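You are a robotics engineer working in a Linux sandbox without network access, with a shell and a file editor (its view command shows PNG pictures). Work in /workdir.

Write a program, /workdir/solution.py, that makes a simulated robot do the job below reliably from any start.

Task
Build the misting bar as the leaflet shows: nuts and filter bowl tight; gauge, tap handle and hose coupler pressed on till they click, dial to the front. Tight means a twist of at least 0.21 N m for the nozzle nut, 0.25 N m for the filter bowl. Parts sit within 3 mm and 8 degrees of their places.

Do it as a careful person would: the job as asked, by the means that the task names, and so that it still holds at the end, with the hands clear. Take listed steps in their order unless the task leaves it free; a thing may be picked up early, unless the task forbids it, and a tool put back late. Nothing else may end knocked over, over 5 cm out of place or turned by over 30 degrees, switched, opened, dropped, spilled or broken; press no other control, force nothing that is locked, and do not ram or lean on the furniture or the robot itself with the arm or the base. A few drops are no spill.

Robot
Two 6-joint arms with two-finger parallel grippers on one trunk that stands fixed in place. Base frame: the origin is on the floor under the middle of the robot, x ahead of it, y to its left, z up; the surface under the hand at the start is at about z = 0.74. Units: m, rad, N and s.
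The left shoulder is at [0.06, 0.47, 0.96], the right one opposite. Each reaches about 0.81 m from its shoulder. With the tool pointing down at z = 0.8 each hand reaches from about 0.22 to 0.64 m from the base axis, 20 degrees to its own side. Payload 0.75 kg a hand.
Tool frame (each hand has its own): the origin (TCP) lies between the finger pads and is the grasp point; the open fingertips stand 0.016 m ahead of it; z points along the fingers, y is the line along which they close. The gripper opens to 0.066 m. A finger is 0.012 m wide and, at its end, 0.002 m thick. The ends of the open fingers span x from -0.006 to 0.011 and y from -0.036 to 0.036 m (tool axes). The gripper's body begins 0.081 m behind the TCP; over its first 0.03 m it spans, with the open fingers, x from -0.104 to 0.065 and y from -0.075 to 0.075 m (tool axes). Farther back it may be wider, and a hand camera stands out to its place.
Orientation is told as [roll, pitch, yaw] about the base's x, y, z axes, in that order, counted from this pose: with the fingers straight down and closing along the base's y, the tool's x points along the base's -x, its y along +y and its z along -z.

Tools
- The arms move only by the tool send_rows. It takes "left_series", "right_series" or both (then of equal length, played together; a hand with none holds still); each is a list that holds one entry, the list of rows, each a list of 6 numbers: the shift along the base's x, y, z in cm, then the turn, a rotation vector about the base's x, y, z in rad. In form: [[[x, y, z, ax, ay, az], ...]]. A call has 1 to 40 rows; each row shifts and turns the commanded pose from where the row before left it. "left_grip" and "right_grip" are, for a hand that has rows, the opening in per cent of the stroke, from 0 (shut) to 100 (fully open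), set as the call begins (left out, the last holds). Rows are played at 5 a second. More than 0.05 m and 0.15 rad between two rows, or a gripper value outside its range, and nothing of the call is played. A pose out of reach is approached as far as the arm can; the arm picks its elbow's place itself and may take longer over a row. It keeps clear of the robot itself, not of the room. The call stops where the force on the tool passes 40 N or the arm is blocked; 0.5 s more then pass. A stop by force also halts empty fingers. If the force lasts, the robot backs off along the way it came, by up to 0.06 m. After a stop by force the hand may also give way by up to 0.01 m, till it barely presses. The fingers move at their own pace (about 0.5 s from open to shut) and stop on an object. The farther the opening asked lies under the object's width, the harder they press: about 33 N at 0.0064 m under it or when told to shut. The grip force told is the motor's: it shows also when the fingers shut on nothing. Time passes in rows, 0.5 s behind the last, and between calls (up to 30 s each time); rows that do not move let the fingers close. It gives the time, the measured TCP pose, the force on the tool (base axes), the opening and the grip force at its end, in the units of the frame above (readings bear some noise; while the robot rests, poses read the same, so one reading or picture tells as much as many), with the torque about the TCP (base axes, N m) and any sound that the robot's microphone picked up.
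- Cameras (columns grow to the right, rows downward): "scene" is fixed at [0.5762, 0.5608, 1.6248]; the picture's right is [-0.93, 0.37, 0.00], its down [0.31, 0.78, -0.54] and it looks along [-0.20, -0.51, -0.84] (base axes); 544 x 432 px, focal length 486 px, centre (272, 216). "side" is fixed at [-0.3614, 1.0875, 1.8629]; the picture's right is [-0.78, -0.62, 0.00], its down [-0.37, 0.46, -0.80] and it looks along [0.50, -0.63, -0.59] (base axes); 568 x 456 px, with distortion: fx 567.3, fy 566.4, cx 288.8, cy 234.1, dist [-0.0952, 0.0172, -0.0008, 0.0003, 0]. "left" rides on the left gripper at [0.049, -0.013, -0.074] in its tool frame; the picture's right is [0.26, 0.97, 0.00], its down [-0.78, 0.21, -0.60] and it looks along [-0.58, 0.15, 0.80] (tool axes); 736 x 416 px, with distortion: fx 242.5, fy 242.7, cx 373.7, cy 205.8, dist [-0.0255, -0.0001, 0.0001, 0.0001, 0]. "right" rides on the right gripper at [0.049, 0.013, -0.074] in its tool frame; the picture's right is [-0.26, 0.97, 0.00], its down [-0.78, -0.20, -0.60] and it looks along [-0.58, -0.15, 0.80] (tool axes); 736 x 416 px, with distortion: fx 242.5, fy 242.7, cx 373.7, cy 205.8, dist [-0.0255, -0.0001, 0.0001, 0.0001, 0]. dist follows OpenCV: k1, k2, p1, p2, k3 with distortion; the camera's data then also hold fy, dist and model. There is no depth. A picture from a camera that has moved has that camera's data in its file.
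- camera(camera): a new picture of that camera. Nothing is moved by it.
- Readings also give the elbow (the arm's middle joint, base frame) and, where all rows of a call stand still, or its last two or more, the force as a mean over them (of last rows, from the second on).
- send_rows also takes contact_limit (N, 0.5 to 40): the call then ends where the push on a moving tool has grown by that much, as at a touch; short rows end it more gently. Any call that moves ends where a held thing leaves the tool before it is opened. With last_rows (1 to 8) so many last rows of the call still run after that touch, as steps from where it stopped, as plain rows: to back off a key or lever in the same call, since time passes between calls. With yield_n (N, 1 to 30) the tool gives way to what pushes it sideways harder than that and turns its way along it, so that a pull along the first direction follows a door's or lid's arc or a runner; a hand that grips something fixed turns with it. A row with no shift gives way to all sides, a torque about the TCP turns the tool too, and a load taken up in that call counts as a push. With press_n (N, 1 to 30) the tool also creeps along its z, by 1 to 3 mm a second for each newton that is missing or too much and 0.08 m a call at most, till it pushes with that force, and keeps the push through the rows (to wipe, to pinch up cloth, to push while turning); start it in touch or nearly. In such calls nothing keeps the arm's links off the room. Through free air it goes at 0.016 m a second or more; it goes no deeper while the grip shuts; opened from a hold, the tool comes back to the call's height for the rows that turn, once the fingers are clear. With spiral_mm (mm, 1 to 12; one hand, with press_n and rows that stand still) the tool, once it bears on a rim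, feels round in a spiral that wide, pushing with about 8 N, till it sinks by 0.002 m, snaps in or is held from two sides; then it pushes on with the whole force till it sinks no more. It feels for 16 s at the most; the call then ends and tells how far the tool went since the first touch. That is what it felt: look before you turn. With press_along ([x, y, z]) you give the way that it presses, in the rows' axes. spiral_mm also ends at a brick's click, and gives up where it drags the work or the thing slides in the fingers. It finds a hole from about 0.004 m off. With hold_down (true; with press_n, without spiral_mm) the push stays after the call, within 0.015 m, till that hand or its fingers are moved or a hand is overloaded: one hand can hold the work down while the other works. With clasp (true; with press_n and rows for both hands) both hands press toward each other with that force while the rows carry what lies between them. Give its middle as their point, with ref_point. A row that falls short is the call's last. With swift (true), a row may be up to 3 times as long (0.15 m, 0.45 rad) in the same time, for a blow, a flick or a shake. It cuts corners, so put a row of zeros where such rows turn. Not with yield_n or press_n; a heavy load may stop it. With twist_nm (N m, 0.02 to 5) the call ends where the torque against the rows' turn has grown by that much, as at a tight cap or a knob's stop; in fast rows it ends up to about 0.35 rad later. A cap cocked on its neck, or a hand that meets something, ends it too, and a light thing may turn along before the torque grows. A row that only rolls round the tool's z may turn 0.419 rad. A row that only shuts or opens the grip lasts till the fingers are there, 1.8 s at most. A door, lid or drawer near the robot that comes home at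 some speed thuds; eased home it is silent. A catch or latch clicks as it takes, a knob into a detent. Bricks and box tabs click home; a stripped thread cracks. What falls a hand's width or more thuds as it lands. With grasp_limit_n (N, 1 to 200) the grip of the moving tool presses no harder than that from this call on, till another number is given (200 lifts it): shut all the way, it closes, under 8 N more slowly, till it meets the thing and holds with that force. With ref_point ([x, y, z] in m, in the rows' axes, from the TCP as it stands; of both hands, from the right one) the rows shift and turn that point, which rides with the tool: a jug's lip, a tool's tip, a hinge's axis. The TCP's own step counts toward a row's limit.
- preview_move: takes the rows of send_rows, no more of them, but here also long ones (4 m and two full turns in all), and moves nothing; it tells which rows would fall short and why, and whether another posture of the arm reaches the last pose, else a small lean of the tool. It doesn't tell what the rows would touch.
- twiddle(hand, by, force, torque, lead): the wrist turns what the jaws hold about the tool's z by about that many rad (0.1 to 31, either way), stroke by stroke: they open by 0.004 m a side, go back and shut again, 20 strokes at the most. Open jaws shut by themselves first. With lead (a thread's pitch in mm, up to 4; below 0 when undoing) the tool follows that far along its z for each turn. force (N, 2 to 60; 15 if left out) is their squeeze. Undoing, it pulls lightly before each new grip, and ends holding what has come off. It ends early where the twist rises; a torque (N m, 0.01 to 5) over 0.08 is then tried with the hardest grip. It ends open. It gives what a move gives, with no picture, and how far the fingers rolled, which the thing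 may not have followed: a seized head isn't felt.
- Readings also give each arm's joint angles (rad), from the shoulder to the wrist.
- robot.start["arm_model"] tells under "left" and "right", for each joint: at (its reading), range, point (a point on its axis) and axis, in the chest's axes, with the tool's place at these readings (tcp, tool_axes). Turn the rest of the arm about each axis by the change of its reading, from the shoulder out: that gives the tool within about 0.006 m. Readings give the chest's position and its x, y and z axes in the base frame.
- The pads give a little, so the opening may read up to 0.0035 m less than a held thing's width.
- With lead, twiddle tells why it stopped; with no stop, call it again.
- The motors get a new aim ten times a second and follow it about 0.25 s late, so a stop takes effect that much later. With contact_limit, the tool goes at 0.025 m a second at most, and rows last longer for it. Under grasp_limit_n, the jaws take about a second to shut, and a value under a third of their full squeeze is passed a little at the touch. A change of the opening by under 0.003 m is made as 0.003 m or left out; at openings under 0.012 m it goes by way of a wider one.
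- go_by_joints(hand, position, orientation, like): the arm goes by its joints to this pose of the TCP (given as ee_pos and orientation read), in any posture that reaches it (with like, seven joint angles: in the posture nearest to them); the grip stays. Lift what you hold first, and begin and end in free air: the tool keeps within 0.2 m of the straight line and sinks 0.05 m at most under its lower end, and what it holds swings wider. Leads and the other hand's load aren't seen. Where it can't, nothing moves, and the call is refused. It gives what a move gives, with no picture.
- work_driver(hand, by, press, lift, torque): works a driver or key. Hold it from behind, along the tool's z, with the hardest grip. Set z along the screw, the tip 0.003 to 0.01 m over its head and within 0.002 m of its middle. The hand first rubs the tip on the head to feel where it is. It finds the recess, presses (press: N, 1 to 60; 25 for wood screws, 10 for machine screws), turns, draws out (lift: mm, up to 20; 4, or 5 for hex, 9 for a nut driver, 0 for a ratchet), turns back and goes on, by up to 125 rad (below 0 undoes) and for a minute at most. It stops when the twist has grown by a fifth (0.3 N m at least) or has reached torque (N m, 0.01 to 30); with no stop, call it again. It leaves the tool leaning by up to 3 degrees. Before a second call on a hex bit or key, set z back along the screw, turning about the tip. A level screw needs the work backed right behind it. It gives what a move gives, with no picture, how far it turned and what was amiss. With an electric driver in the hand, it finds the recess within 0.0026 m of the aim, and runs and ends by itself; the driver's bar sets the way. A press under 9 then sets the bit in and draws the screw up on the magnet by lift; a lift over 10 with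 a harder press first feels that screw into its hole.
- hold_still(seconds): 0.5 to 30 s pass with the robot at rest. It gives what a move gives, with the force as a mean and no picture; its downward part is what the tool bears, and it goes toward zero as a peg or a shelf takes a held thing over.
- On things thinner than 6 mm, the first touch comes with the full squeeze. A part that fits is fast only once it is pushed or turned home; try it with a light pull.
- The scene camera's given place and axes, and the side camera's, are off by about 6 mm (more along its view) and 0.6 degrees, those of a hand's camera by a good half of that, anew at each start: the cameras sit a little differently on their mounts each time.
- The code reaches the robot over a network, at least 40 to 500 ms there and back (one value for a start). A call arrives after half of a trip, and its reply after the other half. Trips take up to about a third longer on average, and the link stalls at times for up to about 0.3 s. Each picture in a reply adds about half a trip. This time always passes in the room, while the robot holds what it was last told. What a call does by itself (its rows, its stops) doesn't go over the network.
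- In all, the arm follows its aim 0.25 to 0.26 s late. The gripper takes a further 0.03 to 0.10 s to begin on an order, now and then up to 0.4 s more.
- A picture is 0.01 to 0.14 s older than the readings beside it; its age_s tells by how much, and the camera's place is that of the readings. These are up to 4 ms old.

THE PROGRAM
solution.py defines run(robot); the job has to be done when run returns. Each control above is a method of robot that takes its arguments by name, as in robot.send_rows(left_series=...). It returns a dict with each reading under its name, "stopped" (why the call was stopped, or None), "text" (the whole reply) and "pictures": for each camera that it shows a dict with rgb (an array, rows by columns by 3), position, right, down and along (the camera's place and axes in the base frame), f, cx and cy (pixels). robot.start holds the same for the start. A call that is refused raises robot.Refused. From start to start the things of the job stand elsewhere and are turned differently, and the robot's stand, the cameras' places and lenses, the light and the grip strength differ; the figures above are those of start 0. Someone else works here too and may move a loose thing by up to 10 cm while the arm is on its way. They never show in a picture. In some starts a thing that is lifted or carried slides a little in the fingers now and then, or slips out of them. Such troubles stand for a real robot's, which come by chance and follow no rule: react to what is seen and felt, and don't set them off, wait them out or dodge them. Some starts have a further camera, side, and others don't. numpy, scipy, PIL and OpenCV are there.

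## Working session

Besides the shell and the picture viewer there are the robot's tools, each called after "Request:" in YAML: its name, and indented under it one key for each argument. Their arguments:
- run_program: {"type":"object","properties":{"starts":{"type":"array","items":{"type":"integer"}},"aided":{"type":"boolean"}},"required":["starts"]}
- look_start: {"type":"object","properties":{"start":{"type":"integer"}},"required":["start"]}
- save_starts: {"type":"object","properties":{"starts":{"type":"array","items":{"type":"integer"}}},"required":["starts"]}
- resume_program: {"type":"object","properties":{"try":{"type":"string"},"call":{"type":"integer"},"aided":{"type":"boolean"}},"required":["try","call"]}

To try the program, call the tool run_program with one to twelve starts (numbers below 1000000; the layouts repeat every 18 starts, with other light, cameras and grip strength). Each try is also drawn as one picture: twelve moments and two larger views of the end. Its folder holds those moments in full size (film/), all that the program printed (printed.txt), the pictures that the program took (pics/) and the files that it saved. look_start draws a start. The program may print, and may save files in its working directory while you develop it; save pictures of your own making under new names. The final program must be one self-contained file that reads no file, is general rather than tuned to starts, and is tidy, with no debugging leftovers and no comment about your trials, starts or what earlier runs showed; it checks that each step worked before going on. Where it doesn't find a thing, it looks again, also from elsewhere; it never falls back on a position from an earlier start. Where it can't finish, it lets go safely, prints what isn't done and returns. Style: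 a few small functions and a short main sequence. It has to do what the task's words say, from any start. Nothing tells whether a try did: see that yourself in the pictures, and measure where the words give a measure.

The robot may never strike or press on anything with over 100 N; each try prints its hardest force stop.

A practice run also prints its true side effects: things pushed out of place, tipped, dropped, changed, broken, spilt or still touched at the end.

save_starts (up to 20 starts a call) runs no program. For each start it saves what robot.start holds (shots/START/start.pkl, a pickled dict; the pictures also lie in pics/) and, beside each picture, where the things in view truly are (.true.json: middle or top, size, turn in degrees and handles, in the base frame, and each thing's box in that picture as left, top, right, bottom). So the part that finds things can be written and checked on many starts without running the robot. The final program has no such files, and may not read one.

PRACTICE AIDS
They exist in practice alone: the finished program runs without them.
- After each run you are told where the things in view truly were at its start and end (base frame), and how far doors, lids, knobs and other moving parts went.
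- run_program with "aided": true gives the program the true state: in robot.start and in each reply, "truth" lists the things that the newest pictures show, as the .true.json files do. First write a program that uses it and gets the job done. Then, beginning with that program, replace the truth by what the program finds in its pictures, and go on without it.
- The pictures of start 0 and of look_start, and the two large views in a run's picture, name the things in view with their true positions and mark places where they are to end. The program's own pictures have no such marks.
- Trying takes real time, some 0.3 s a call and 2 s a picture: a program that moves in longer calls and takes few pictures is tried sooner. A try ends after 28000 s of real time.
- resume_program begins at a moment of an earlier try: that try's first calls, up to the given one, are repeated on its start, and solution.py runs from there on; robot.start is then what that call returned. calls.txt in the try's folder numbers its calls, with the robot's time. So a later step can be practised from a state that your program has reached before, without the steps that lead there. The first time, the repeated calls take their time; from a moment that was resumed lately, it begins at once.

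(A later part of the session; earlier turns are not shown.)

```bash
cd /workdir; cat src/f_move.py src/g_plan.py
```

```text
# ---------------------------------------------------------------- moving an arm

REACH = 0.596
PLAY, PLAY_BY_LOAD = np.array([2.2, 2.2, 6.5, 2.3, 2.8, 1.8]) * 1e-3, np.array([0, 0.028, 0, 0, 0, 0])
SAG = np.array([0, 0.044, 0.025, 0.03, 0.03, 0])
STIFFNESS = np.array([350., 480., 300., 150., 150., 8.])
CRUISE = 0.17
TRUNK_FRONT, TRUNK_TOP = 0.165, 1.0


class Setback(Exception):
    """A move or a check did not come off; the step is begun again."""


def reading(reply, hand):
    roll, pitch, yaw = reply[hand + '_orientation']
    return pose(rz(yaw) @ ry(pitch) @ rx(roll) @ DOWN, reply[hand + '_ee_pos'])


def give(hand, q):
    """How far each joint sags from its aim, and how far it trails it through friction."""
    M, points, axes = forward(hand, q)
    masses = np.array([points[2], points[3], points[3] + 0.1 * M[:3, 2]])
    shares = np.array([[0, 0, 0], [.25, .25, .5], [0, .35, .65], [0, 0, 1], [0, 0, 1], [0, 0, 0]])
    load = (np.cross(shares @ masses - points, -UP) * axes).sum(1)
    return SAG * load, PLAY + PLAY_BY_LOAD * np.abs(load)


def bearing(hand, q):
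    """How far each joint's aim must lead for the fingertips to push straight down with one newton."""
    M, points, axes = forward(hand, q)
    return -np.cross(axes, apply(M, PINCH) - points)[:, 2] / STIFFNESS


def between(A, B, step, turn):
    """Evenly spaced poses after A up to B."""
    d = offset(B, A)
    n = int(max(norm(d[:3]) / step, norm(d[3:]) / turn)) + 1
    return [twist(d * k / n, A[:3, 3]) @ A for k in range(1, n + 1)]


class Arm:
    """One arm with its gripper and camera. Poses given to it are true poses on the bench."""

    def __init__(self, robot, hand):
        self.robot, self.hand, self.calibration = robot, hand, Calibration(hand)
        self.clicked, self.parked, self.taken_at = False, False, None
        self.cast = colour_cast(robot.start['pictures'][hand]['rgb'])
        self.note(robot.start)
        self.start_afresh()
        self.aim = pose(DOWN, self.aim[:3, 3])

    def note(self, reply):
        self.reply, self.read = reply, reading(reply, self.hand)
        self.width = reply[self.hand + '_grip_width']
        self.force = np.array(reply.get(self.hand + '_mean force', reply[self.hand + '_contact_force']))
        self.torque = np.array(reply[self.hand + '_ft_torque'])
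        self.clicked |= any(sound in str(reply.get('heard')) for sound in ('snap', 'click'))

    def start_afresh(self):
        """Takes the commanded pose to be the one that holds the hand where it is."""
        self.due, self.doubt = inverse(self.hand, self.read), 3.
        self.goal = self.read  # DEV
        self.aim = forward(self.hand, self.due - give(self.hand, self.due)[0])[0]

    @property
    def pose(self):
        return self.calibration.true(self.read)

    def wrist(self, M):
        """The wrist's place from the shoulder, in the bench's axes."""
        return M[:3, 3] - HAND * M[:3, 2] - apply(self.calibration.frames()[0], shoulder(self.hand))

    def strain(self, M):
        """How awkward a tool pose is for the arm; infinite where it cannot take it."""
        q, reach = self.calibration.joints(M), norm(self.wrist(M))
        room = np.minimum(q - JOINT_LOW, JOINT_HIGH - q).min()
        if reach > REACH or room < 0:
            return np.inf
        body = apply(inv(self.calibration.frames()[0]) @ M, PALM)
        if ((body[:, 0] < TRUNK_FRONT) & (body[:, 2] < TRUNK_TOP)).any():
            return np.inf
        return (max(reach - 0.56, 0) / 0.03) ** 2 + (max(0.3 - room, 0) / 0.2) ** 2 + 0.3 * q[3] ** 2 + 0.05 * q[5] ** 2

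    def within_reach(self, M):
        """The pose, drawn level toward the shoulder as far as needed."""
        w = self.wrist(M)
        most = np.sqrt(max(REACH ** 2 - w[2] ** 2, 0.01))
        return shifted(M, np.r_[w[:2] * min(most / norm(w[:2]) - 1, 0), 0])

    def rows_to(self, target, last, push):
        """Rows to a pose as the robot reads it, allowing for the joints' sag and friction."""
        start, rows = forward(self.hand, self.due)[0], []
        self.goal = target  # DEV
        way = [start] + between(start, target, 0.035, 0.125)
        if last and norm(offset(way[-1], way[-2])[:3]) > 12 * MM:
            way[-1:-1] = [twist(offset(way[-1], way[-2]) * t, way[-2][:3, 3]) @ way[-2] for t in (0.55, 0.85)]
        for M in way[1:]:
            q = inverse(self.hand, M)
            (sag, play), lead = give(self.hand, q), push * bearing(self.hand, q)
            self.due, trail = q, np.clip((q - self.due + 0.4 * lead) / (0.15 * play), -1, 1)
            aim = forward(self.hand, q - sag + trail * play + lead)[0]
            for step in between(self.aim, aim, 0.049, 0.148):
                d = offset(step, self.aim).round(4)
                self.aim = twist(d, self.aim[:3, 3]) @ self.aim
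                rows.append([float(v) for v in np.r_[(d[:3] * 100).round(2), d[3:]]])
        return rows

    def trim(self):
        """Makes later aims allow for what the hand has just missed its pose by."""
        self.doubt = 3 if 'out of reach' in self.reply['text'] else self.doubt + 0.08
        gain = self.doubt / (self.doubt + 1)
        self.doubt *= 1 - gain
        self.aim = twist(gain * offset(self.read, forward(self.hand, self.due)[0]), self.aim[:3, 3]) @ self.aim

    def attempt(self, *poses, opening=None, rest=0, push=0, **options):
        """Goes through the poses, pushing down with so many newtons; tells whether it was not stopped."""
        self.due, self.parked = inverse(self.hand, self.read), False
        rows = joined(self.rows_to(self.calibration.read(M), M is poses[-1], push) for M in poses) + [[0.] * 6] * rest
        if opening is not None:
            options[self.hand + '_grip'] = float(np.clip(opening / STROKE * 100, 0, 100))
        for first in range(0, len(rows), 40):
            try:
                self.note(self.robot.send_rows(**{self.hand + '_series': [rows[first:first + 40]]}, **options))
            except self.robot.Refused as refusal:
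                self.start_afresh()
                raise Setback(f'a move of the {self.hand} arm was refused: {refusal}')
            trace(self, len(rows), push)  # DEV
            if self.reply['stopped'] or 'now the measured one' in self.reply['text']:
                self.start_afresh()
                return False
        if poses and not push and self.force[2] < 4:
            self.trim()
        return True

    def move(self, *poses, **options):
        if not self.attempt(*poses, **options):
            raise Setback(f"the {self.hand} arm was stopped: {self.reply['stopped']}")

    def error(self, M, point=PINCH):
        now = self.pose
        return np.r_[apply(M, point) - apply(now, point), rotvec(M[:3, :3] @ now[:3, :3].T)]

    def settle(self, M, within=1.2 * MM, tries=4):
        """Goes to a pose in free air, again and again till the hand is there."""
        for _ in range(tries):
            self.move(M)
            d = self.error(M)
            if (norm(d[:3] * [1, 1, 0.4]) < within and norm(d[3:]) < 0.02) or self.force[2] > 9:
                break
        if norm(d[:3] * [1, 1, 0.6]) > 6 * MM:
            raise Setback(f'the {self.hand} hand does not get to its place')

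    def sink(self, M, depth, step=3 * MM):
        """Goes down from a pose in steps till the hand meets something; returns the way that is left."""
        lowest = apply(M, PINCH)[2] - depth
        for down in np.r_[np.linspace(0, depth, int(depth / step) + 2)[1:], depth + MM, depth + 2 * MM]:
            self.move(shifted(M, -UP * down), rest=2)
            lag = -self.error(shifted(M, -UP * down))[2]
            if self.force[2] > 7 or lag > 6 * MM or (self.force[2] > 4 and lag > 1.5 * MM):
                break
            if apply(self.pose, PINCH)[2] < lowest + 0.9 * MM:
                break
        return apply(self.pose, PINCH)[2] - lowest

    def rise(self, height):
        self.move(self.within_reach(shifted(self.pose, UP * height)), rest=1)

    def travel(self, M, **options):
        """Goes up, across and down to a pose."""
        ends = [self.within_reach(shifted(P, UP * max(CRUISE - P[2, 3], 0))) for P in (self.pose, M)]
        q0, q1 = (self.calibration.joints(P) for P in ends)
        n = int(max(norm(ends[1][:3, 3] - ends[0][:3, 3]) / 0.03, np.abs(q1 - q0).max() / 0.1)) + 2
        across = [self.within_reach(pose(self.calibration.true(forward(self.hand, q0 + t * (q1 - q0))[0])[:3, :3],
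                                         (1 - t) * ends[0][:3, 3] + t * ends[1][:3, 3])) for t in np.linspace(0, 1, n)]
        self.move(*across, M, rest=1, **options)

    def park(self):
        if not self.parked:
            self.travel(self.calibration.true(pose(DOWN, [0.31, 0.55 * SIDE[self.hand], 1.03])), opening=STROKE)
            self.parked = True

    def grip(self, opening):
        self.move(opening=opening, rest=2)

    def picture(self):
        picture = self.robot.camera(camera=self.hand)['pictures'][self.hand]
        return dict(picture, rgb=picture['rgb'] / self.cast)

    def view(self, picture, read, opening):
        """A picture of the hand's camera as a view from where the calibration puts it."""
        view = View(picture, self.calibration.camera(read)[0])
        view.hide_fingers(self.calibration.mount, opening)
        return view

    def viewpoint(self, point, heading, tilt):
        """The tool pose that has a point in clear view, from a heading and with a forward tilt."""
        R = rz(heading * SIDE[self.hand]) @ ry(-tilt) @ DOWN
        sight = unit(np.array([-0.24, 0.08 * SIDE[self.hand], 0.96]))
        return self.within_reach(pose(R, point - R @ (sight * 0.27 + self.calibration.mount[:3, 3])))


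# ---------------------------------------------------------------- choosing grasps

def clearance(M, opening, obstacles):
    """How far the hand keeps from the obstacles; its bulk counts as nearer than the fingertips."""
    tips = np.concatenate(both_fingers(FINGER_TIP, opening))
    bulk = np.concatenate(both_fingers(FINGER_ROOT, opening) + [PALM])
    return min(obstacles.distance(apply(M, tips), 6 * MM), obstacles.distance(apply(M, bulk), 12 * MM) - 6 * MM)


def hand_cost(arm, M, opening, obstacles, way, width=None, limit=np.inf):
    """The cost of the hand's coming to a pose from `way` off it and closing to a width; past a limit only in part."""
    cost = arm.strain(M) + 1.5 * angle(M[:3, 2], -UP) ** 2
    if cost < limit:
        cost += 0.5 * arm.strain(shifted(M, way))
    if cost < limit:
        stages = [(shifted(M, t * way), opening) for t in (0, 0.5, 1)] + [(M, width)] * (width is not None)
        room = min(clearance(*stage, obstacles) for stage in stages)
        cost += ((6 * MM - room) / (3.5 * MM)) ** 2 if room > 0.3 * MM else np.inf
    return cost


def best_spin(arm, kind, M, grasp, obstacles, taking):
    """The cost of taking a part from a pose, or of putting it there, and that pose in its best spin."""
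    best = np.inf, M
    for spun in M @ kind.spins:
        P = spun @ grasp.G
        if P[2, 2] < -0.4 and abs(P[2, 1]) < 0.3:
            P, way = (P, -0.04 * P[:3, 2]) if taking else (shifted(P, UP * 3 * MM), 0.04 * UP)
            cost = hand_cost(arm, P, grasp.opening, obstacles, way, grasp.width, best[0]) + 20 * P[2, 1] ** 2
            best = (cost, spun) if cost < best[0] else best
    return best


def usable(arms, kind, M, obstacles, taking, among=None):
    """For each arm and grasp that will do at a pose of the part, the cost and the pose in its best spin."""
    pairs = among if among is not None else [(arm, grasp) for arm in arms for grasp in kind.grasps]
    costs = {(arm, grasp): best_spin(arm, kind, M, grasp, obstacles, taking) for arm, grasp in pairs}
    return {pair: entry for pair, entry in costs.items() if entry[0] < np.inf}


def cheapest(takes, puts):
    """The cheapest (cost, arm, grasp, pose from, pose to) that both ends allow."""
    return min([(takes[pair][0] + puts[pair][0] + pair[1].price, *pair, takes[pair][1], puts[pair][1])
                for pair in takes if pair in puts], key=lambda move: move[0], default=(np.inf,))


def resting_places(kind, obstacles):
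    """Poses in which a part may be set down: on free spots of the mat's front, or in its holder."""
    things, places = Shape(obstacles.solids[2:]), []
    for middle in 0.15, 0, -0.15:
        spots = [np.array([x, middle + y, 0]) for x in (-0.16, -0.11) for y in (0, -0.04, 0.04)]
        room, spot = max(((things.distance(spot[None], 0.075), spot) for spot in spots), key=lambda entry: entry[0])
        if room > kind.extent + 0.02:
            places += [pose(R, spot + UP * height - R @ kind.middle) for R, height in kind.stands]
    return places + kind.holders


def with_detours(arms, kind, puts, obstacles):
    """The puts, and those onto resting places from which one of them leads on, at the cost of the whole way."""
    better = dict(puts)
    for M in resting_places(kind, obstacles):
        onward = cheapest(usable(arms, kind, settled(kind, M), obstacles, True, puts), puts)[0] + 2
        for pair, (cost, spun) in usable(arms, kind, M, obstacles, False).items() if onward < 15 else ():
            if cost + onward < better.get(pair, (np.inf,))[0]:
                better[pair] = cost + onward, spun
    return better


def handiest(arms, poses, opening, obstacles):
    """The arm and the pose, of (price, pose) pairs, in which a hand best comes down on something."""
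    options = [(price + hand_cost(arm, P, opening, obstacles, 0.03 * UP) + 0.3 * arm.parked, arm, P)
               for arm in arms for price, P in poses]
    cost, arm, P = min(options, key=lambda option: option[0])
    if cost == np.inf:
        raise Setback('no hand gets at the part')
    return arm, P


def pushes(arms, part, obstacles):
    """The ways to push a part over the ground, each as (price of where it gets, fingertips' start, their way)."""
    things, hull = Shape(obstacles.solids[2:]), apply(part.pose, part.kind.hull)
    least, point = min(things.distance(hull), 0) - MM, np.r_[part.middle[:2], hull[:, 2].min() + 9 * MM]
    for heading in np.arange(16) * np.pi / 8:
        way, length = rz(heading)[:, 0], 0
        while length < 0.045 and things.distance(hull + (length + 8 * MM) * way) > least:
            length += 4 * MM
        takes = usable(arms, part.kind, shifted(part.pose, length * way), obstacles, True)
        price = min([cost for cost, _ in takes.values()] + [30]) - 200 * length
        for gap in (7 * MM, 13 * MM) if length else ():
            yield price, point - way * (((point - hull) @ way).max() + gap), way * (gap + length)


def best_push(arms, part, obstacles):
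    """The arm, its first pose and its way for pushing a part to where a grasp gets at it."""
    around, best = obstacles + part.kind.shape.at(part.pose), (np.inf,)
    for price, start, way in pushes(arms, part, obstacles):
        for arm, lean, yaw in product(arms, both_ways(LEANS[:4]), np.arange(12) * np.pi / 6):
            P = pinching(start, lean, yaw)
            cost = price + hand_cost(arm, P, 0, around, 0.03 * UP, limit=best[0] - price)
            if cost < best[0]:
                best = min(best, (cost + hand_cost(arm, P, 0, obstacles, way), arm, P, way), key=lambda push: push[0])
    if best[0] == np.inf:
        raise Setback(f'the {part.kind.name} cannot be reached')
    log('push cost %.1f' % best[0], best[1].hand, show(best[2]), fmt(best[3]))  # DEV
    return best[1:]


def strokes(arms, centre, opening, obstacles):
    """The arm, lean and range of yaws that turn a thing about its upright axis in the longest strokes."""
    options, yaws = [], np.arange(-2 * np.pi, 2 * np.pi, np.pi / 30)
    for arm in arms:
        for lean in both_ways(LEANS[:7]):
            poses = [pinching(centre, lean, yaw) for yaw in yaws[:60]]
            fit = [hand_cost(arm, P, opening, obstacles, 0.02 * UP) - 1.5 * lean ** 2 < 3 for P in poses] * 2
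            joints, first = [arm.calibration.joints(P) for P in poses] * 2, 0
            for k in range(len(yaws)):
                if not fit[k] or not fit[k - 1] or np.abs(joints[k] - joints[k - 1]).max() > 0.6:
                    first = k
                elif yaws[k] - yaws[first] < 4.9:
                    options.append((np.log(yaws[k] - yaws[first] + 0.01) - 1.2 * abs(lean) - 0.2 * arm.parked,
                                    arm, lean, yaws[k], yaws[first]))
    if not options:
        raise Setback('no arm can turn the part')
    return max(options, key=lambda option: option[0])[1:]
```

```bash
cd /workdir; cat src/i_job.py
```

```text
# ---------------------------------------------------------------- handling parts

class Seat:
    """Where a part belongs on the manifold and what makes it fast. Heights are those of its foot (mm): where it
    can first touch, where it is let go, where it then rests and where it ends."""

    def __init__(self, kind, y, heights, fasten=None, play=1):
        self.kind, self.y, self.fasten, self.play = kind, y * MM, fasten, play
        self.part, self.blocked = None, False
        self.mouth, self.release, self.rest, self.home = np.array(heights) * MM

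    def at(self, bench, height):
        return bench.bar @ pose(p=(0, self.y, height))


def grip(arm, part, grasp):
    arm.grip(0)
    if not max(grasp.width - 5 * MM, 1.5 * MM) < arm.width < grasp.width + 7 * MM:
        raise Setback(f'the {part.kind.name} was missed')


def take(bench, arm, part, grasp):
    """Grips a part after two closer looks at it, and lifts it; returns the tool's pose on it."""
    kind, P = part.kind, part.pose @ grasp.G
    tilt = max(kind.wobble, 0.025)
    turns = [tilt, tilt, 0.15 if kind.symmetry or abs(part.pose[2, 2]) < 0.95 else 1e-3]
    bench.use(arm)
    arm.travel(shifted(P, -0.045 * P[:3, 2]), opening=grasp.opening)
    for back in 0.02, 0.008:
        M, shown, _ = bench.check(part, [bench.look(arm)], spread([3 * MM, 3 * MM, 0.5 * MM], turns))
        if not shown or norm(apply(M, kind.middle) - part.middle) > 8 * MM:
            raise Setback(f'the {kind.name} is not where it was seen')
        part.pose = grounded(kind, M)
        P = part.pose @ grasp.G
        arm.settle(shifted(P, -back * P[:3, 2]), tries=3)
    arm.move(P, rest=1)
    grip(arm, part, grasp)
    arm.taken_at, G = arm.pose, inv(part.pose) @ arm.pose
    arm.move(shifted(arm.pose, UP * 0.012), arm.within_reach(shifted(arm.pose, UP * 0.035)))
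    return G @ pose(p=(0, -apply(inv(grasp.G) @ G, PINCH)[1], 0))


def in_hand(bench, arm, part, G):
    """Looks at the held part, which may have slid or turned between the fingers; returns the tool's pose on it."""
    def fitted(prior, x=0, z=0, turn=0):
        part.pose = tool @ twist(np.array([x, 0, z, 0, turn, 0]), PINCH) @ inv(G)
        M, shown, gain = bench.check(part, [view], axes @ prior @ axes.T)
        slip = inv(tool) @ M @ G
        doubt = 15 * norm(apply(slip, PINCH) - PINCH) + 0.5 * norm(rotvec(slip[:3, :3])) + 0.07 * (prior is loose)
        return shown > 0, shown + gain / 400 - doubt, shown, M

    part.pose, wobble = arm.pose @ inv(G), part.kind.wobble
    view = bench.look(arm)
    tool = view.C @ inv(arm.calibration.mount)
    axes, loose = np.kron(np.eye(2), tool[:3, :3]), spread([3 * MM, 0.7 * MM, 3 * MM], [2 * wobble, 0.2, 2 * wobble])
    fits = [fitted(spread([1.5 * MM, 0.7 * MM, 1.5 * MM], wobble)), fitted(loose)]
    if max(fit[2] for fit in fits) < 0.35:
        shifts = 0, -5 * MM, 5 * MM
        fits += [fitted(loose, *start) for start in product(shifts, shifts, (0, -0.4, 0.4))]
    _, _, shown, part.pose = max(fits, key=lambda fit: fit[:2])
    if not shown:
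        raise Setback(f'the {part.kind.name} does not show in the hand as it was taken')
    log('   in hand', '%.2f' % shown, len(fits), fmt(offset(inv(inv(part.pose) @ tool), inv(G))))  # DEV
    note_fit(part, part.pose, view, nearby(bench.scene(part), part.middle), shown, 0, 0)  # DEV
    return inv(part.pose) @ tool


def let_go(arm, part, G, opening):
    part.pose, arm.taken_at = arm.pose @ inv(G), None
    arm.grip(opening)
    arm.rise(max(0.03, part.middle[2] + part.kind.height / 2 - arm.pose[2, 3] + 0.025))


def respun(bench, arm, part, G, grasp, M):
    """The tool's pose on the held part, taken in the spin in which the arm can best put it at M."""
    held = Grasp(G, grasp.width / MM, (grasp.opening - grasp.width) / MM, 0)
    cost, spun = best_spin(arm, part.kind, M, held, bench.scene(part) + BEHIND, False)
    if cost == np.inf:
        raise Setback(f'the {part.kind.name} has turned in the hand')
    return inv(M) @ spun @ G


def lower(bench, arm, part, G, grasp, place, depth):
    """Lowers the held part to the pose place(), feeling for an opening so far above it, and lets it go."""
    def over(height):
        return shifted(place() @ G, UP * (depth + height))

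    arm.travel(over(0.012))
    for attempt in range(12):
        arm.settle(over(0.008), tries=2)
        G, before = in_hand(bench, arm, part, G), G
        if arm.strain(over(-depth)) == np.inf or norm(offset(G, before)[3:]) > 0.2:
            G = respun(bench, arm, part, G, grasp, place())
            arm.travel(over(0.012))
            continue
        top = shifted(over(3 * MM), rz(2.4 * attempt) @ [0.6 * MM * np.sqrt(max(attempt - 1, 0)), 0, 0])
        arm.settle(top, 0.7 * MM)
        left = arm.sink(top, depth + 3 * MM)
        log('   sunk, left', fmt(left))  # DEV
        if left < 3 * MM:
            return let_go(arm, part, G, grasp.opening)
        arm.move(top)
    raise Setback(f'the {part.kind.name} does not go in')


def set_down(bench, arm, part, G, grasp, M):
    """Stands or lays the held part on the mat or in its holder, to take it anew."""
    kind = part.kind
    in_holder = any(norm(M[:3, 3] - holder[:3, 3]) < MM for holder in kind.holders)
    lower(bench, arm, part, G, grasp, lambda: M, 12.5 * MM if in_holder else 2 * MM)
    part.pose = settled(kind, part.pose)
    seen, shown, _ = bench.check(part, [bench.look(arm)], spread([3 * MM, 3 * MM, 1 * MM], 0.04))
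    if not shown or kind.turn_between(seen, settled(kind, M)) > 0.25:
        raise Setback(f'the {kind.name} did not stay as it was set down')
    part.pose = kind.levelled(grounded(kind, seen))


def sighted(bench, seat, part, views, play):
    """Looks for a part about its seat and moves it there if it shows; tells whether it sits within the play."""
    kind, fits = part.kind, []
    prior = spread(np.array([0.7, 0.7, 4]) * MM * play, [0.04 * play, 0.04 * play, 0.15 if kind.symmetry else 1e-3])
    spun = min(kind.spins, key=lambda spin: norm(offset(bench.bar @ spin, part.pose)[3:]))
    last = part.pose
    for height in {seat.rest, seat.home}:
        part.pose = seat.at(bench, height) @ spun
        fits.append(bench.check(part, views, prior, (8 + 2 * play, 7, 4, 3, 2)))
    M, shown, _ = max(fits, key=lambda entry: entry[1])
    due = seat.at(bench, np.clip(M[2, 3], seat.home, seat.rest)) @ spun
    d = offset(M, due)
    centred = norm(d[:2]) < (1.8 + 0.7 * play) * MM
    sits = shown and centred and abs(d[2]) < 3 * MM * play and kind.turn_between(M, due) < 0.1 * play
    part.pose, part.fitted = M if shown else last, bool(sits)
    seat.part = part if sits else None
    log('   sighted', '%.2f' % shown, sits, fmt(d), 'z', fmt(M[2, 3]))  # DEV
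    return shown


def confirm(bench, seat, part, arm, play=1):
    """Makes sure that a part sits in its seat, in doubt by looking again from elsewhere."""
    sighted(bench, seat, part, [bench.look(arm)], play)
    if not seat.part:
        log('SECOND LOOK')  # DEV
        sighted(bench, seat, part, bench.inspect(seat.at(bench, seat.rest)[:3, 3]), play)
    if not seat.part:
        raise Setback(f'the {part.kind.name} does not sit in its place')


def choose(bench, seat):
    """The loose part that is easiest to bring, and the first move on its cheapest way to the seat."""
    kind, goal, options = seat.kind, seat.at(bench, seat.release), []
    for part in bench.loose(kind):
        obstacles = bench.scene(part) + BEHIND
        takes = usable(bench.arms, kind, part.pose, obstacles, True)
        options.append((part, obstacles, takes, usable(bench.arms, kind, goal, obstacles, False, takes)))
    part, obstacles, takes, puts = min(options, key=lambda option: (cheapest(*option[2:])[0], -len(option[2])))
    if takes and cheapest(takes, puts)[0] > 8:
        puts = with_detours(bench.arms, kind, usable(bench.arms, kind, goal, obstacles, False), obstacles)
    if takes and cheapest(takes, puts)[0] > 14:
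        puts = with_detours(bench.arms, kind, puts, obstacles)
    return part, cheapest(takes, puts)


def shove(bench, part):
    """Pushes a part that no grasp gets at into the open, with the shut fingertips."""
    arm, P, way = best_push(bench.arms, part, bench.scene(part) + BEHIND)
    bench.use(arm)
    arm.travel(shifted(P, UP * 0.045), opening=0)
    bench.look(arm)
    arm.settle(shifted(P, UP * 0.028))
    arm.settle(P, tries=2)
    arm.move(*between(P, shifted(P, way), 5 * MM, 1), rest=1)
    arm.move(shifted(P, way / 2), shifted(P, UP * 0.03))
    part.pose = shifted(part.pose, way / 2)


def bring(bench, seat):
    """Brings a part to its seat, or sets it down on the way; one that is still blocked at a second look is pushed."""
    bench.search(seat.kind, np.array([0, np.sign(seat.y), 0]))
    if not bench.loose(seat.kind):
        raise Setback(f'no {seat.kind.name} is to be seen')
    part, move = choose(bench, seat)
    bench.in_doubt = part
    if move[0] == np.inf:
        if seat.blocked:
            shove(bench, part)
        seat.blocked = True
        raise Setback(f'no grasp gets at the {part.kind.name}')
    arm, grasp, part.pose, target = move[1:]
    spin = inv(seat.at(bench, seat.release)) @ target
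    direct = norm(spin[:3, 3]) < MM
    log(part.kind.name, 'direct' if direct else 'detour', arm.hand, 'cost %.1f' % move[0], 'lean %.0f' % np.degrees(angle(grasp.G[:3, 2], -UP)), 'w', fmt(grasp.width), show(part.pose), '->', show(target))  # DEV
    grasp.price += 1
    G = take(bench, arm, part, grasp)
    for either in bench.arms:
        either.clicked = False
    if direct:
        lower(bench, arm, part, G, grasp, lambda: seat.at(bench, seat.release) @ spin, seat.mouth - seat.release)
        confirm(bench, seat, part, arm, seat.play)
    else:
        set_down(bench, arm, part, G, grasp, target)
    grasp.price -= 1


# ---------------------------------------------------------------- making parts fast

class Turning:
    """The strokes in which a hand turns a part about its upright axis, from the yaw `first` down to `last`."""

    def __init__(self, bench, seat):
        self.bench, self.seat, self.grasp = bench, seat, seat.kind.grasps[0]
        self.foot, self.pull = np.clip(seat.part.pose[2, 3], seat.home, seat.rest), np.zeros(3)
        self.arm, self.lean, self.first, self.last = strokes(
            bench.arms, self.centre(), self.grasp.opening, bench.scene(seat.part) + BEHIND)
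        log('screw', self.arm.hand, 'lean %.0f' % np.degrees(self.lean), 'yaws %.2f %.2f' % (self.first, self.last))  # DEV

    def centre(self):
        return self.seat.at(self.bench, self.foot + apply(self.grasp.G, PINCH)[2])[:3, 3]

    def at(self, yaw):
        return pinching(self.centre(), self.lean, yaw)

    def arc(self, start, end, step=0.12, aside=0):
        yaws = np.linspace(start, end, int(abs(end - start) / step) + 2)[1:]
        return [shifted(self.at(yaw), aside * (self.first - yaw) / (self.first - self.last)) for yaw in yaws]

    def take_hold(self):
        self.bench.look(self.arm)
        self.arm.settle(self.at(self.first), tries=4)
        grip(self.arm, self.seat.part, self.grasp)
        self.arm.move(self.at(self.first), push=8)

    def run_down(self):
        """A whole stroke; tells whether it ended early as the twist rose."""
        return not self.arm.attempt(*self.arc(self.first, self.last, aside=self.pull), push=8, twist_nm=0.14, rest=2)

    def tighten(self, enough):
        """Turns on in small steps till the twist reads enough or the fingers slip; returns the greatest twist."""
        peak = 0
        for M in self.arc(self.first, max(self.last, self.first - 1.1), 0.08):
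            self.arm.move(M, push=8, rest=2)
            peak = max(peak, self.arm.torque[2])
            if peak > enough + 0.3 * abs(self.lean):
                break
        return peak

    def release(self):
        """Opens the hand and notes how far the part has sunk and the manifold been dragged; returns the yaw."""
        turn = (self.first - np.arctan2(-self.arm.pose[0, 1], self.arm.pose[1, 1]) + 0.3) % (2 * np.pi) - 0.3
        drag = -self.arm.error(self.at(self.first - turn))[:3] * [1, 1, 0]
        log('   turned %.2f' % turn, '%.2f' % self.arm.torque[2], 'drag', fmt(drag[:2]), 'pull', fmt(self.pull[:2]))  # DEV
        self.pull = np.clip(self.pull - 0.7 * drag, -8 * MM, 8 * MM)
        self.bench.slide(pose(p=0.7 * drag))
        self.foot = max(self.foot - turn / np.pi * MM, self.seat.home)
        self.seat.part.pose = self.seat.at(self.bench, self.foot)
        self.arm.grip(self.grasp.opening)
        return self.first - turn


def screw(bench, seat, tight):
    """Turns a nut or the bowl home in strokes, and on to well over the twist that counts as tight."""
    part, turning, on_seat, is_tight = seat.part, Turning(bench, seat), False, False
    arm, first = turning.arm, turning.first
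    bench.use(arm)
    arm.travel(shifted(turning.at(first), UP * 0.03), opening=turning.grasp.opening)
    arm.settle(shifted(turning.at(first), UP * 0.012), tries=2)
    for _ in range(int(26 / (first - turning.last)) + 3):
        turning.take_hold()
        is_tight = on_seat and turning.tighten(1.9 * tight) > tight + 0.06
        on_seat = not on_seat and turning.run_down()
        yaw = turning.release()
        if is_tight:
            break
        arm.move(turning.at(yaw), *turning.arc(yaw, first), rest=1)
    arm.rise(0.03)
    confirm(bench, seat, part, arm)
    if not is_tight or part.pose[2, 3] > seat.home + 2.5 * MM:
        raise Setback(f'the {part.kind.name} is not tight')


def tamp(bench, seat):
    """Centres a ring that hangs on the filter head and pushes it down, a fingertip on its high and its low side."""
    part = seat.part
    for _ in range(4):
        centre, slope = seat.at(bench, seat.home + 9 * MM)[:3, 3], part.pose[:2, 2]
        if part.pose[2, 3] < seat.home + 4 * MM and norm(slope) < 0.1:
            return
        poses = [pinching(centre, lean, yaw) for lean in LEANS[:5] for yaw in np.arange(24) * np.pi / 12]
        prices = [20 * abs(P[1::-1, 1] * [1, -1] @ slope) for P in poses]
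        arm, P = handiest(bench.arms, list(zip(prices, poses)), STROKE, BEHIND)
        above = shifted(P, UP * 0.017)
        bench.use(arm)
        arm.travel(shifted(P, UP * 0.028), opening=STROKE)
        arm.settle(shifted(P, -UP * 1.5 * MM), 0.7 * MM)
        arm.grip(51.5 * MM)
        arm.grip(58 * MM)
        arm.move(above)
        arm.grip(45 * MM)
        arm.settle(above, 0.7 * MM)
        arm.sink(above, 0.017)
        arm.move(P, push=10, rest=3)
        arm.move(shifted(P, UP * 0.015), shifted(P, UP * 0.045), rest=1)
        confirm(bench, seat, part, arm, seat.play)
    raise Setback('the ring is not down')


def press(bench, seat):
    """Pushes a part home with the shut fingertips till it clicks."""
    part, poses = seat.part, []
    if any(arm.clicked for arm in bench.arms):
        return
    for lean in both_ways(LEANS[:6]):
        corner = np.array([4.8 * np.clip(lean / 0.2, -1, 1), 0, 4]) * MM
        for yaw in np.arange(12) * np.pi / 6:
            P = pinching(seat.at(bench, seat.rest + part.kind.height)[:3, 3], lean, yaw)
            poses.append((abs(lean), shifted(P, -P[:3, :3] @ corner)))
    arm, P = handiest(bench.arms, poses, 0, bench.scene(part) + BEHIND)
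    bench.use(arm)
    arm.travel(shifted(P, UP * 0.02))
    arm.grip(0)
    arm.settle(shifted(P, UP * 6 * MM))
    arm.sink(shifted(P, UP * 6 * MM), 6 * MM)
    for push in range(10, 50, 5):
        if arm.clicked or arm.force[2] > 33 or not arm.attempt(P, push=push, rest=3):
            break
    arm.move(shifted(P, UP * 0.004), shifted(P, UP * 0.02))
    arm.grip(0.04)
    confirm(bench, seat, part, arm)
    if not arm.clicked:
        raise Setback(f'the {part.kind.name} has not clicked')


# ---------------------------------------------------------------- the job

def free_hand(arm):
    """Puts what the hand still holds back where it was taken, and lifts the hand clear."""
    arm.move(rest=3)
    if arm.taken_at is not None and arm.width > 1.5 * MM:
        arm.travel(shifted(arm.taken_at, UP * 0.035))
        arm.settle(shifted(arm.taken_at, UP * 0.02))
        arm.sink(shifted(arm.taken_at, UP * 0.02), 0.02)
    arm.taken_at = None
    arm.grip(arm.width + 0.012 * (arm.width > 1.5 * MM))
    arm.rise(0.045)


def recover(bench, seat):
    """Frees the hands after a setback and looks for the part that it concerned: in its seat, else round about."""
    part, place = bench.in_doubt, bench.in_doubt.middle
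    for arm in bench.arms:
        if arm.taken_at is not None:
            place = arm.pose[:3, 3] if arm.width < 1.5 * MM or arm.reply['stopped'] else arm.taken_at[:3, 3]
        if not arm.parked:
            free_hand(arm)
    views = bench.inspect(place * [1, 1, 0])
    near_seat = seeing(views, seat.at(bench, seat.rest)[:3, 3])
    if not (near_seat and sighted(bench, seat, part, near_seat, seat.play)):
        seat.part = None
        bench.parts.remove(part)
        bench.spot([part.kind], views)
    bench.in_doubt = seat.part


def fit(bench, seat):
    """Works on a part; tells whether it is then in its seat and fast."""
    if bench.in_doubt:
        recover(bench, seat)
    if not seat.part:
        bring(bench, seat)
    if seat.part and seat.fasten:
        seat.fasten(bench, seat)
    bench.in_doubt = None
    return seat.part is not None


def persist(action, tries):
    """Repeats an action through setbacks till it gives a result; None if it does not."""
    for _ in range(tries):
        try:
            result = action()
            if result:
                return result
        except Setback as trouble:
            print(trouble)
            setback(trouble)  # DEV


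def leaflet(bands):
    """The leaflet's steps in their order."""
    return ([Seat(STRAINER, y, (59.4, 42, 39.9, 39.9)) for y in OUTLET_Y]
            + [Seat(NOZZLES[band], y, (68.2, 62.6, 62.1, 62.1)) for y, band in zip(OUTLET_Y, bands)]
            + [Seat(NUT, y, (87.2, 55.5, 55.5, 50.8), partial(screw, tight=0.21)) for y in OUTLET_Y]
            + [Seat(RING, FILTER_Y, (64.5, 64.3, 56, 46), tamp, play=4),
               Seat(SCREEN, FILTER_Y, (59.2, 46.8, 46.3, 46.3)),
               Seat(BOWL, FILTER_Y, (99.5, 57.5, 57.5, 51.5), partial(screw, tight=0.25)),
               Seat(GAUGE, GAUGE_Y, (54.6, 44, 44, 42.1), press),
               Seat(HANDLE, TAP_Y, (57.1, 50.5, 50.5, 47.8), press),
               Seat(COUPLER, SPIGOT_Y, (62.4, 46, 46, 44.3), press)])


def prepare(bench):
    """Calibrates both arms, reads the bands and finds the loose parts; returns the steps."""
    views = bench.survey(bench.arms[1]) + bench.survey(bench.arms[0])
    [dump('survey', v, share=v.share) for v in views]  # DEV
    bench.bands = [bench.read_band(y, views) for y in OUTLET_Y]
    steps = leaflet(bench.bands)
    needed = Counter(seat.kind for seat in steps)
    for _ in range(2):
        bench.spot(needed, views)
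    for kind, seat in {seat.kind: seat for seat in steps}.items():
        bench.search(kind, np.array([0, np.sign(seat.y), 0]), needed[kind])
    return steps


def finish(bench):
    """Gets both hands empty and clear."""
    for arm in bench.arms:
        if not arm.parked:
            free_hand(arm)
            arm.park()
    return True


def run(robot):
    bench = Bench(robot)
    steps = persist(partial(prepare, bench), 3)
    while steps and persist(partial(fit, bench, steps[0]), 14):
        steps.pop(0)
    persist(partial(finish, bench), 3)
    if steps == []:
        print('The misting bar is built.')
    else:
        print('Not done: ' + (', '.join(seat.kind.name for seat in steps) if steps else 'the whole job'))
```

```bash
cd /workdir; cat src/c_vision.py src/d_arm.py
```

```text
# ---------------------------------------------------------------- vision

OPPONENT = np.array([[.2, .2, .2], [.8, -.8, 0], [.4, .4, -.8]], np.float32)


def is_mat(rgb):
    r, g, b = np.moveaxis(rgb, -1, 0)
    return (g > 1.12 * r) & (b > 1.1 * r) & (np.abs(b - g) < 0.22 * g) & (g > 45) & (g < 2 * r)


def colour_cast(rgb):
    """A camera's gain for each colour: that under which the most pixels have the mat's and the table's tints."""
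    def tint(colours):
        return np.clip(np.round(100 * np.log(colours[:, ::2] / colours[:, 1:2])), -60, 60).astype(int) + 60

    pixels = cv2.GaussianBlur(np.asarray(rgb, np.float32), (0, 0), 2)[::3, ::3].reshape(-1, 3)
    counts = np.zeros((121, 121))
    np.add.at(counts, tuple(tint(pixels[(pixels.min(1) > 40) & (pixels.max(1) < 245)]).T), 1)
    counts, shifts = cv2.GaussianBlur(counts, (0, 0), 2), np.array(list(product(range(-25, 26), repeat=2)))
    mat, table_top = (counts[tuple((due + shifts).T)] for due in tint(np.array([MAT, TABLE])))
    return np.exp(np.insert(shifts[(mat * table_top).argmax()], 1, 0) / 100)


def shade(shape, who, normals):
    return np.where(who[:, None] < 0, GREY, shape.rgb[who] * (0.67 + 0.33 * np.maximum(normals[:, 2:], -0.3)))


class View:
    """A picture, white-balanced on the mat, with its camera's pose."""

    def __init__(self, picture, C):
        self.lens = {key: value for key, value in picture.items() if key != 'rgb'}
        self.C = C
        rgb = cv2.GaussianBlur(np.asarray(picture['rgb'], np.float32), (0, 0), 0.7)
        mat = rgb[::3, ::3][is_mat(rgb[::3, ::3])]
        gain = MAT / np.median(mat, 0) if len(mat) > 300 else np.ones(3)
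        self.rgb = rgb * gain.astype(np.float32) if gain.max() < 1.8 else rgb
        self.free = np.ones(rgb.shape[:2], np.uint8)

    def distort(self, xy):
        k1, k2, p1, p2 = self.lens.get('dist', np.zeros(4))[:4]
        x, y = xy[..., 0], xy[..., 1]
        r2 = x * x + y * y
        g = 1 + r2 * (k1 + r2 * k2)
        return np.stack([x * g + 2 * p1 * x * y + p2 * (r2 + 2 * x * x),
                         y * g + p1 * (r2 + 2 * y * y) + 2 * p2 * x * y], -1)

    def scale(self):
        return np.array([self.lens['f'], self.lens.get('fy', self.lens['f'])]), (self.lens['cx'], self.lens['cy'])

    def pixels(self, X, C=None):
        Y, (f, centre) = apply(inv(self.C if C is None else C), X), self.scale()
        uv = self.distort(Y[..., :2] / np.maximum(Y[..., 2:], 0.35 * norm(Y)[..., None])) * f + centre
        return np.where(Y[..., 2:] > 0.35 * norm(Y)[..., None], uv, -999.)

    def rays(self, uv):
        f, centre = self.scale()
        xy = seen = (uv - centre) / f
        for _ in range(6):
            xy = xy + seen - self.distort(xy)
        return unit(np.c_[xy, np.ones(len(xy))]) @ self.C[:3, :3].T

    @staticmethod
    def sample(image, uv):
        flat = uv.reshape(-1, 2).astype(np.float32)
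        grid = np.pad(flat, ((0, 1024 - len(flat) % 1024), (0, 0))).reshape(-1, 1024, 2)
        out = cv2.remap(image, grid[..., 0], grid[..., 1], cv2.INTER_LINEAR)
        return out.reshape(-1, *image.shape[2:])[:len(flat)].reshape(uv.shape[:-1] + image.shape[2:])

    def shows(self, uv):
        return self.sample(self.free, uv) > 0

    def hide_fingers(self, mount, opening):
        """Takes the hand's own fingers out of the picture's usable part."""
        f, centre = self.scale()
        for corners in both_fingers(FINGER_WEDGE, opening) + both_fingers(FINGER_BASE, opening):
            chords = corners[:, None, None] + np.linspace(0, 1, 12)[:, None] * (corners - corners[:, None])[:, :, None]
            Y = apply(inv(mount), chords.reshape(-1, 3))
            xy = (Y[:, :2] / Y[:, 2:])[Y[:, 2] > 0.3 * norm(Y)]
            hull = cv2.convexHull(xy.astype(np.float32))[:, 0]
            ring = hull[:, None] + np.linspace(0, 1, 8)[:, None] * (np.roll(hull, -1, 0) - hull)[:, None]
            cv2.fillPoly(self.free, [np.round(self.distort(ring.reshape(-1, 2)) * f + centre).astype(np.int32)], 0)
        self.free = cv2.erode(self.free, np.ones((3, 3), np.uint8))

    def normals(self, X, neighbours):
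        return unit(self.pixels(neighbours) - self.pixels(X))[:, ::-1] * [1, -1]

    def edges(self, shape, others=None, gap=0.025):
        """The shape's visible edge points, their normals in the picture and the colour step due across them."""
        eye, scene = self.C[:3, 3], shape + others
        j, U, beside = shape.outline(eye, gap)
        keep = self.shows(self.pixels(shape.points(j, U)))
        j, U, X, beside = j[keep], U[keep], shape.points(j, U)[keep], shape.points(j, beside)[keep]
        uv, n = self.pixels(X), self.normals(X, beside)
        who, far, N = scene.cast(eye, self.rays(np.r_[uv - 0.8 * n, uv + 0.8 * n]))
        before, after = (shade(scene, who, N) @ OPPONENT.T).reshape(2, -1, 3)
        who, far, step = who.reshape(2, -1), far.reshape(2, -1) - norm(X - eye), after - before
        keep = ((who == j) & (np.abs(far) < 8 * MM)).any(0) & ((far > -2 * MM) | (who == j)).all(0) & (norm(step) > 12)
        keep &= (who >= 0).all(0) | (shape.radius[j] < 0.1)
        return X[keep], n[keep], step[keep]

    def search(self, X, n, step, span):
        """For each edge point, how far along n the colour step most like the one due lies, and a weight."""
        t = np.arange(-span - 2, span + 3)
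        uv, along_edge = self.pixels(X)[:, None] + t[:, None] * n[:, None], n[:, None, ::-1] * [1, -1]
        profile = sum(self.sample(self.rgb, uv + k * along_edge) for k in (-1, 0, 1)) @ OPPONENT.T / 3
        change, free = profile[:, 2:] - profile[:, :-2], self.shows(uv)
        size, like = norm(change), np.einsum('ktc,kc->kt', change, unit(step))
        merit = np.minimum(like ** 2 / (size + 1e-6) / norm(step)[:, None] * 2, 1) * (like > 0.6 * size)
        merit = (merit * (free[:, 2:] & free[:, :-2]))[:, 1:-1]
        merit *= (size[:, 1:-1] >= size[:, 2:]) & (size[:, 1:-1] >= size[:, :-2])
        best, k = (merit * np.exp(-0.5 * (t[2:-2] / span) ** 2)).argmax(1), np.arange(len(X))
        left, peak, right = size[k, best], size[k, best + 1], size[k, best + 2]
        fraction = np.clip(0.5 * (left - right) / np.minimum(left - 2 * peak + right, -1e-6), -.5, .5)
        return t[best + 2] + fraction, np.where((merit[k, best] > 0.2) & (peak > 4), np.minimum(peak / 15, 1), 0)

    def slopes(self, X, n, centre):
        """How the points move along n in the picture under a twist about the centre."""
        uv = self.pixels(X)
        g = np.stack([((self.pixels(X + 1e-5 * e) - uv) * n).sum(1) / 1e-5 for e in np.eye(3)], 1)
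        return np.c_[g, np.cross(X - centre, g)]


def align(views, edges_of, centre, prior, spans):
    """The twist about the centre that lays model edges on those in the views.

    edges_of(view, motion) gives the edges of the moved model; prior is the twist's information matrix.
    Returns the motion, the information that the pictures gave, and the share and number of edge points met."""
    motion, known = np.eye(4), []
    for k, span in enumerate(spans):
        if k % 2 == 0:
            known = [(apply(inv(motion), X), n, step) for X, n, step in (edges_of(v, motion) for v in views)]
        pivot, rows = apply(motion, centre), []
        for view, (X, n, step) in zip(views, known):
            X = apply(motion, X)
            rows.append(np.c_[view.slopes(X, n, pivot), np.transpose(view.search(X, n, step, span))])
        J, d, w = np.split(np.concatenate(rows), [6, 7], 1)
        d, w, x = d[:, 0], w[:, 0], np.zeros(6)
        moved = np.r_[pivot - centre, rotvec(motion[:3, :3])]
        for width in span / np.array([2, 3, 4, 5]):
            weight = w / (1 + ((d - J @ x) / width) ** 2) ** 2 / (2 * width) ** 2
            information = J.T @ (J * weight[:, None])
            x = np.linalg.solve(information + prior, J.T @ (weight * d) - prior @ moved)
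        motion = twist(x, pivot) @ motion
    met = ((w > 0) & (np.abs(d - J @ x) < 1)).sum()
    return motion, information, met / max(len(d), 1), met


def spread(shift, turn):
    """The information matrix of a pose known to within these deviations."""
    return np.diag(1 / np.r_[np.broadcast_to(shift, 3), np.broadcast_to(turn, 3)] ** 2)


SLIDING = spread([4 * MM, 4 * MM, 1e-5], [1e-5, 1e-5, 0.02])


def rough_slides(view, edges, centre):
    """Of many slides over the mat, the few that lay these edges best on those in the view."""
    (X, n, step), gap, fits = edges, 18 * norm(view.C[:3, 3] - centre) / view.lens['f'], []
    for i, k, turn in product(range(-4, 5), range(-4, 5), (-0.12, 0, 0.12)):
        start = twist(np.array([i * gap, k * gap, 0, 0, 0, turn]), centre)
        motion, _, _, met = align([view], lambda _, m: (apply(m @ start, X), n, step), apply(start, centre),
                                  SLIDING / 9, (14, 9, 5, 3))
        fits.append((met, motion @ start))
    return [motion for _, motion in sorted(fits, key=lambda fit: -fit[0])[:8]]


def finger_edges(view, M, opening):
    """Edge points of the fingers of a tool at M, their outward normals in the picture and the colour step due."""
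    found = []
    for lines, side in zip(both_fingers(FINGER_EDGES, opening), (-1, 1)):
        middle = apply(M, [3 * MM, side * (opening / 2 + 3 * MM), -15 * MM])
        for (a, b), t in zip(apply(M, lines), ((.05, .8, 14), (.25, .75, 4), (.06, .7, 14))):
            X = a + np.linspace(*t)[:, None] * (b - a)
            n = view.normals(X, X + 1e-3 * (b - a))
            found.append(np.c_[X, n * np.sign(((view.pixels(X) - view.pixels(middle)) * n).sum(1))[:, None]])
    X, n = np.split(np.concatenate(found), [3], 1)
    return X, n, np.tile([45., -20, -5], (len(X), 1))


def find_mount(views, opening, nominal):
    """The hand camera's pose in the tool frame, from the fingers' edges in its views."""
    fits = []
    for d in np.r_[np.zeros((1, 3)), np.array(list(product((-5, 5), (-4, 4), (-6, 6)))) * MM]:
        for view in views:
            view.C = shifted(nominal, d)
        motion, _, share, _ = align(views, lambda v, m: finger_edges(v, m, opening), view.C[:3, 3],
                                    spread(8 * MM, 0.007), (26, 16, 10, 5, 3, 3))
        fits.append((share, inv(motion) @ view.C))
    return max(fits, key=lambda fit: fit[0])[1]


def find_bench(view, shape):
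    """A rough camera pose, by matching the mat's pattern seen from above with the bench's."""
    def grid(xs, ys):
        return np.stack(np.broadcast_arrays(xs[:, None], ys[None], 0.), -1)

    cell = 8 * MM
    xs, ys = np.arange(-34, 23) * cell, np.arange(-62, 63) * cell
    model = grid(xs, ys)
    who = shape.cast(UP * 50, unit(model.reshape(-1, 3) - UP * 50))[0].reshape(model.shape[:2])
    pattern = np.where(who == 1, 1, np.where(who == 0, -1, -2)).astype(np.float32)
    seen = np.where(is_mat(view.rgb), 1, -1).astype(np.float32) * view.free
    ground, eye, ranked = grid(np.arange(-54, 43) * cell, np.arange(-92, 93) * cell), view.C[:3, 3], []
    for roll in np.radians([-7, -3.5, 0, 3.5, 7]):
        for pitch in np.radians([-7, -3.5, 0, 3.5, 7]):
            for yaw in np.radians(np.arange(-18, 19, 3)):
                C = twist(np.array([0, 0, 0, roll, pitch, yaw]), eye) @ view.C
                above = view.sample(seen, view.pixels(ground, C))
                match = cv2.matchTemplate(above, pattern, cv2.TM_CCORR)
                i, k = np.unravel_index(match.argmax(), match.shape)
                cover = np.abs(above[i:i + len(xs), k:k + len(ys)] * pattern).sum()
                ranked.append((2.5 * match[i, k] - 1.5 * cover, shifted(C, model[0, 0] - ground[i, k])))
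    return [C for _, C in sorted(ranked, key=lambda entry: -entry[0])[:6]]


# ---------------------------------------------------------------- an arm: calibration and motion

BENCH_GUESS = pose(p=(0.495, -0.03, 0.748))  # the middle of the range in which the bench is searched for
ERROR_SD = np.r_[.02, .02, .02, .05, .05, .07, .08, .1, .005, .012, .012, .12, [.5 * MM] * 3, [.003] * 3]
LOOK_NOISE = np.linalg.inv(spread(0.35 * MM, 0.0015))


def screws(points, axes, at):
    """The twists at a point that turns about these axes give."""
    return np.c_[np.cross(axes, at - points), axes].T


class Calibration:
    """Joint offsets, the bench's place and the tool's offset, fitted to where the camera saw itself."""

    def __init__(self, hand):
        self.hand, self.mount = hand, MOUNT[hand]
        self.x, self.covariance, self.sightings = np.zeros(18), np.diag(ERROR_SD ** 2), []

    def frames(self):
        return twist(self.x[6:12], np.zeros(3)) @ inv(BENCH_GUESS), twist(self.x[12:], np.zeros(3))

    def true(self, read):
        """The tool's true pose on the bench for a pose as the robot reads it."""
        base, tool = self.frames()
        return base @ forward(self.hand, inverse(self.hand, read) + self.x[:6])[0] @ tool

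    def joints(self, M):
        """The joint readings at which the tool truly has the pose M."""
        base, tool = self.frames()
        return inverse(self.hand, inv(base) @ M @ inv(tool)) - self.x[:6]

    def read(self, M):
        return forward(self.hand, self.joints(M))[0]

    def camera(self, read):
        """The camera's pose and its derivatives by the calibration's numbers."""
        base, tool = self.frames()
        M, points, axes = forward(self.hand, inverse(self.hand, read) + self.x[:6])
        M = base @ M @ tool
        C, still = M @ self.mount, np.zeros((3, 3))
        return C, np.c_[screws(apply(base, points), axes @ base[:3, :3].T, C[:3, 3]),
                        np.r_[np.eye(3), still], screws(self.x[6:9], np.eye(3), C[:3, 3]),
                        np.r_[M[:3, :3], still], screws(M[:3, 3], M[:3, :3].T, C[:3, 3])]

    def learn(self, read, C, information):
        self.sightings.append((read, C, np.linalg.inv(np.linalg.inv(information + np.eye(6)) + LOOK_NOISE)))
        for _ in range(5 if len(self.sightings) < 6 else 1):
            H, g = np.diag(ERROR_SD ** -2), -self.x / ERROR_SD ** 2
            for read, C, W in self.sightings:
                expected, A = self.camera(read)
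                r = offset(C, expected)
                W = W / (1 + r @ W @ r / 40 * (len(self.sightings) >= 6))
                H, g = H + A.T @ W @ A, g + A.T @ W @ r
            self.covariance = np.linalg.inv(H)
            self.x = self.x + self.covariance @ g

    def place(self, view, read, shape, others=None):
        """Sets the view's camera pose from the bench in its picture and learns from it; tells whether it could."""
        def fitted(start, prior, spans, least):
            view.C = start
            motion, information, share, met = align(
                [view], lambda v, m: v.edges(shape.at(m), others and others.at(m)), start[:3, 3], prior, spans)
            return share * (met > least), inv(motion) @ start, information

        expected, A = self.camera(read)
        doubt = 2 * A @ self.covariance @ A.T + 2 * LOOK_NOISE
        blur = np.sqrt(np.trace(doubt[:3, :3]) / 0.2 ** 2 + np.trace(doubt[3:, 3:])) * view.lens['f']
        spans, least = ((20, 14, 9, 5, 3, 3), 150) if blur > 5 else ((5, 3, 3), 40)
        fits = [fitted(expected, np.linalg.inv(doubt), spans, least)]
        if blur > 10 and fits[0][0] < 0.65:
            fits += [fitted(start, spread(0.02, 0.06), spans, least) for start in find_bench(view, shape)]
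        share, C, information = max(fits, key=lambda fit: fit[0])
        view.C = C if share > 0.5 else expected
        view.share, view.blur = share, blur  # DEV
        if share > 0.5:
            self.learn(read, C, information)
        return share > 0.5
```

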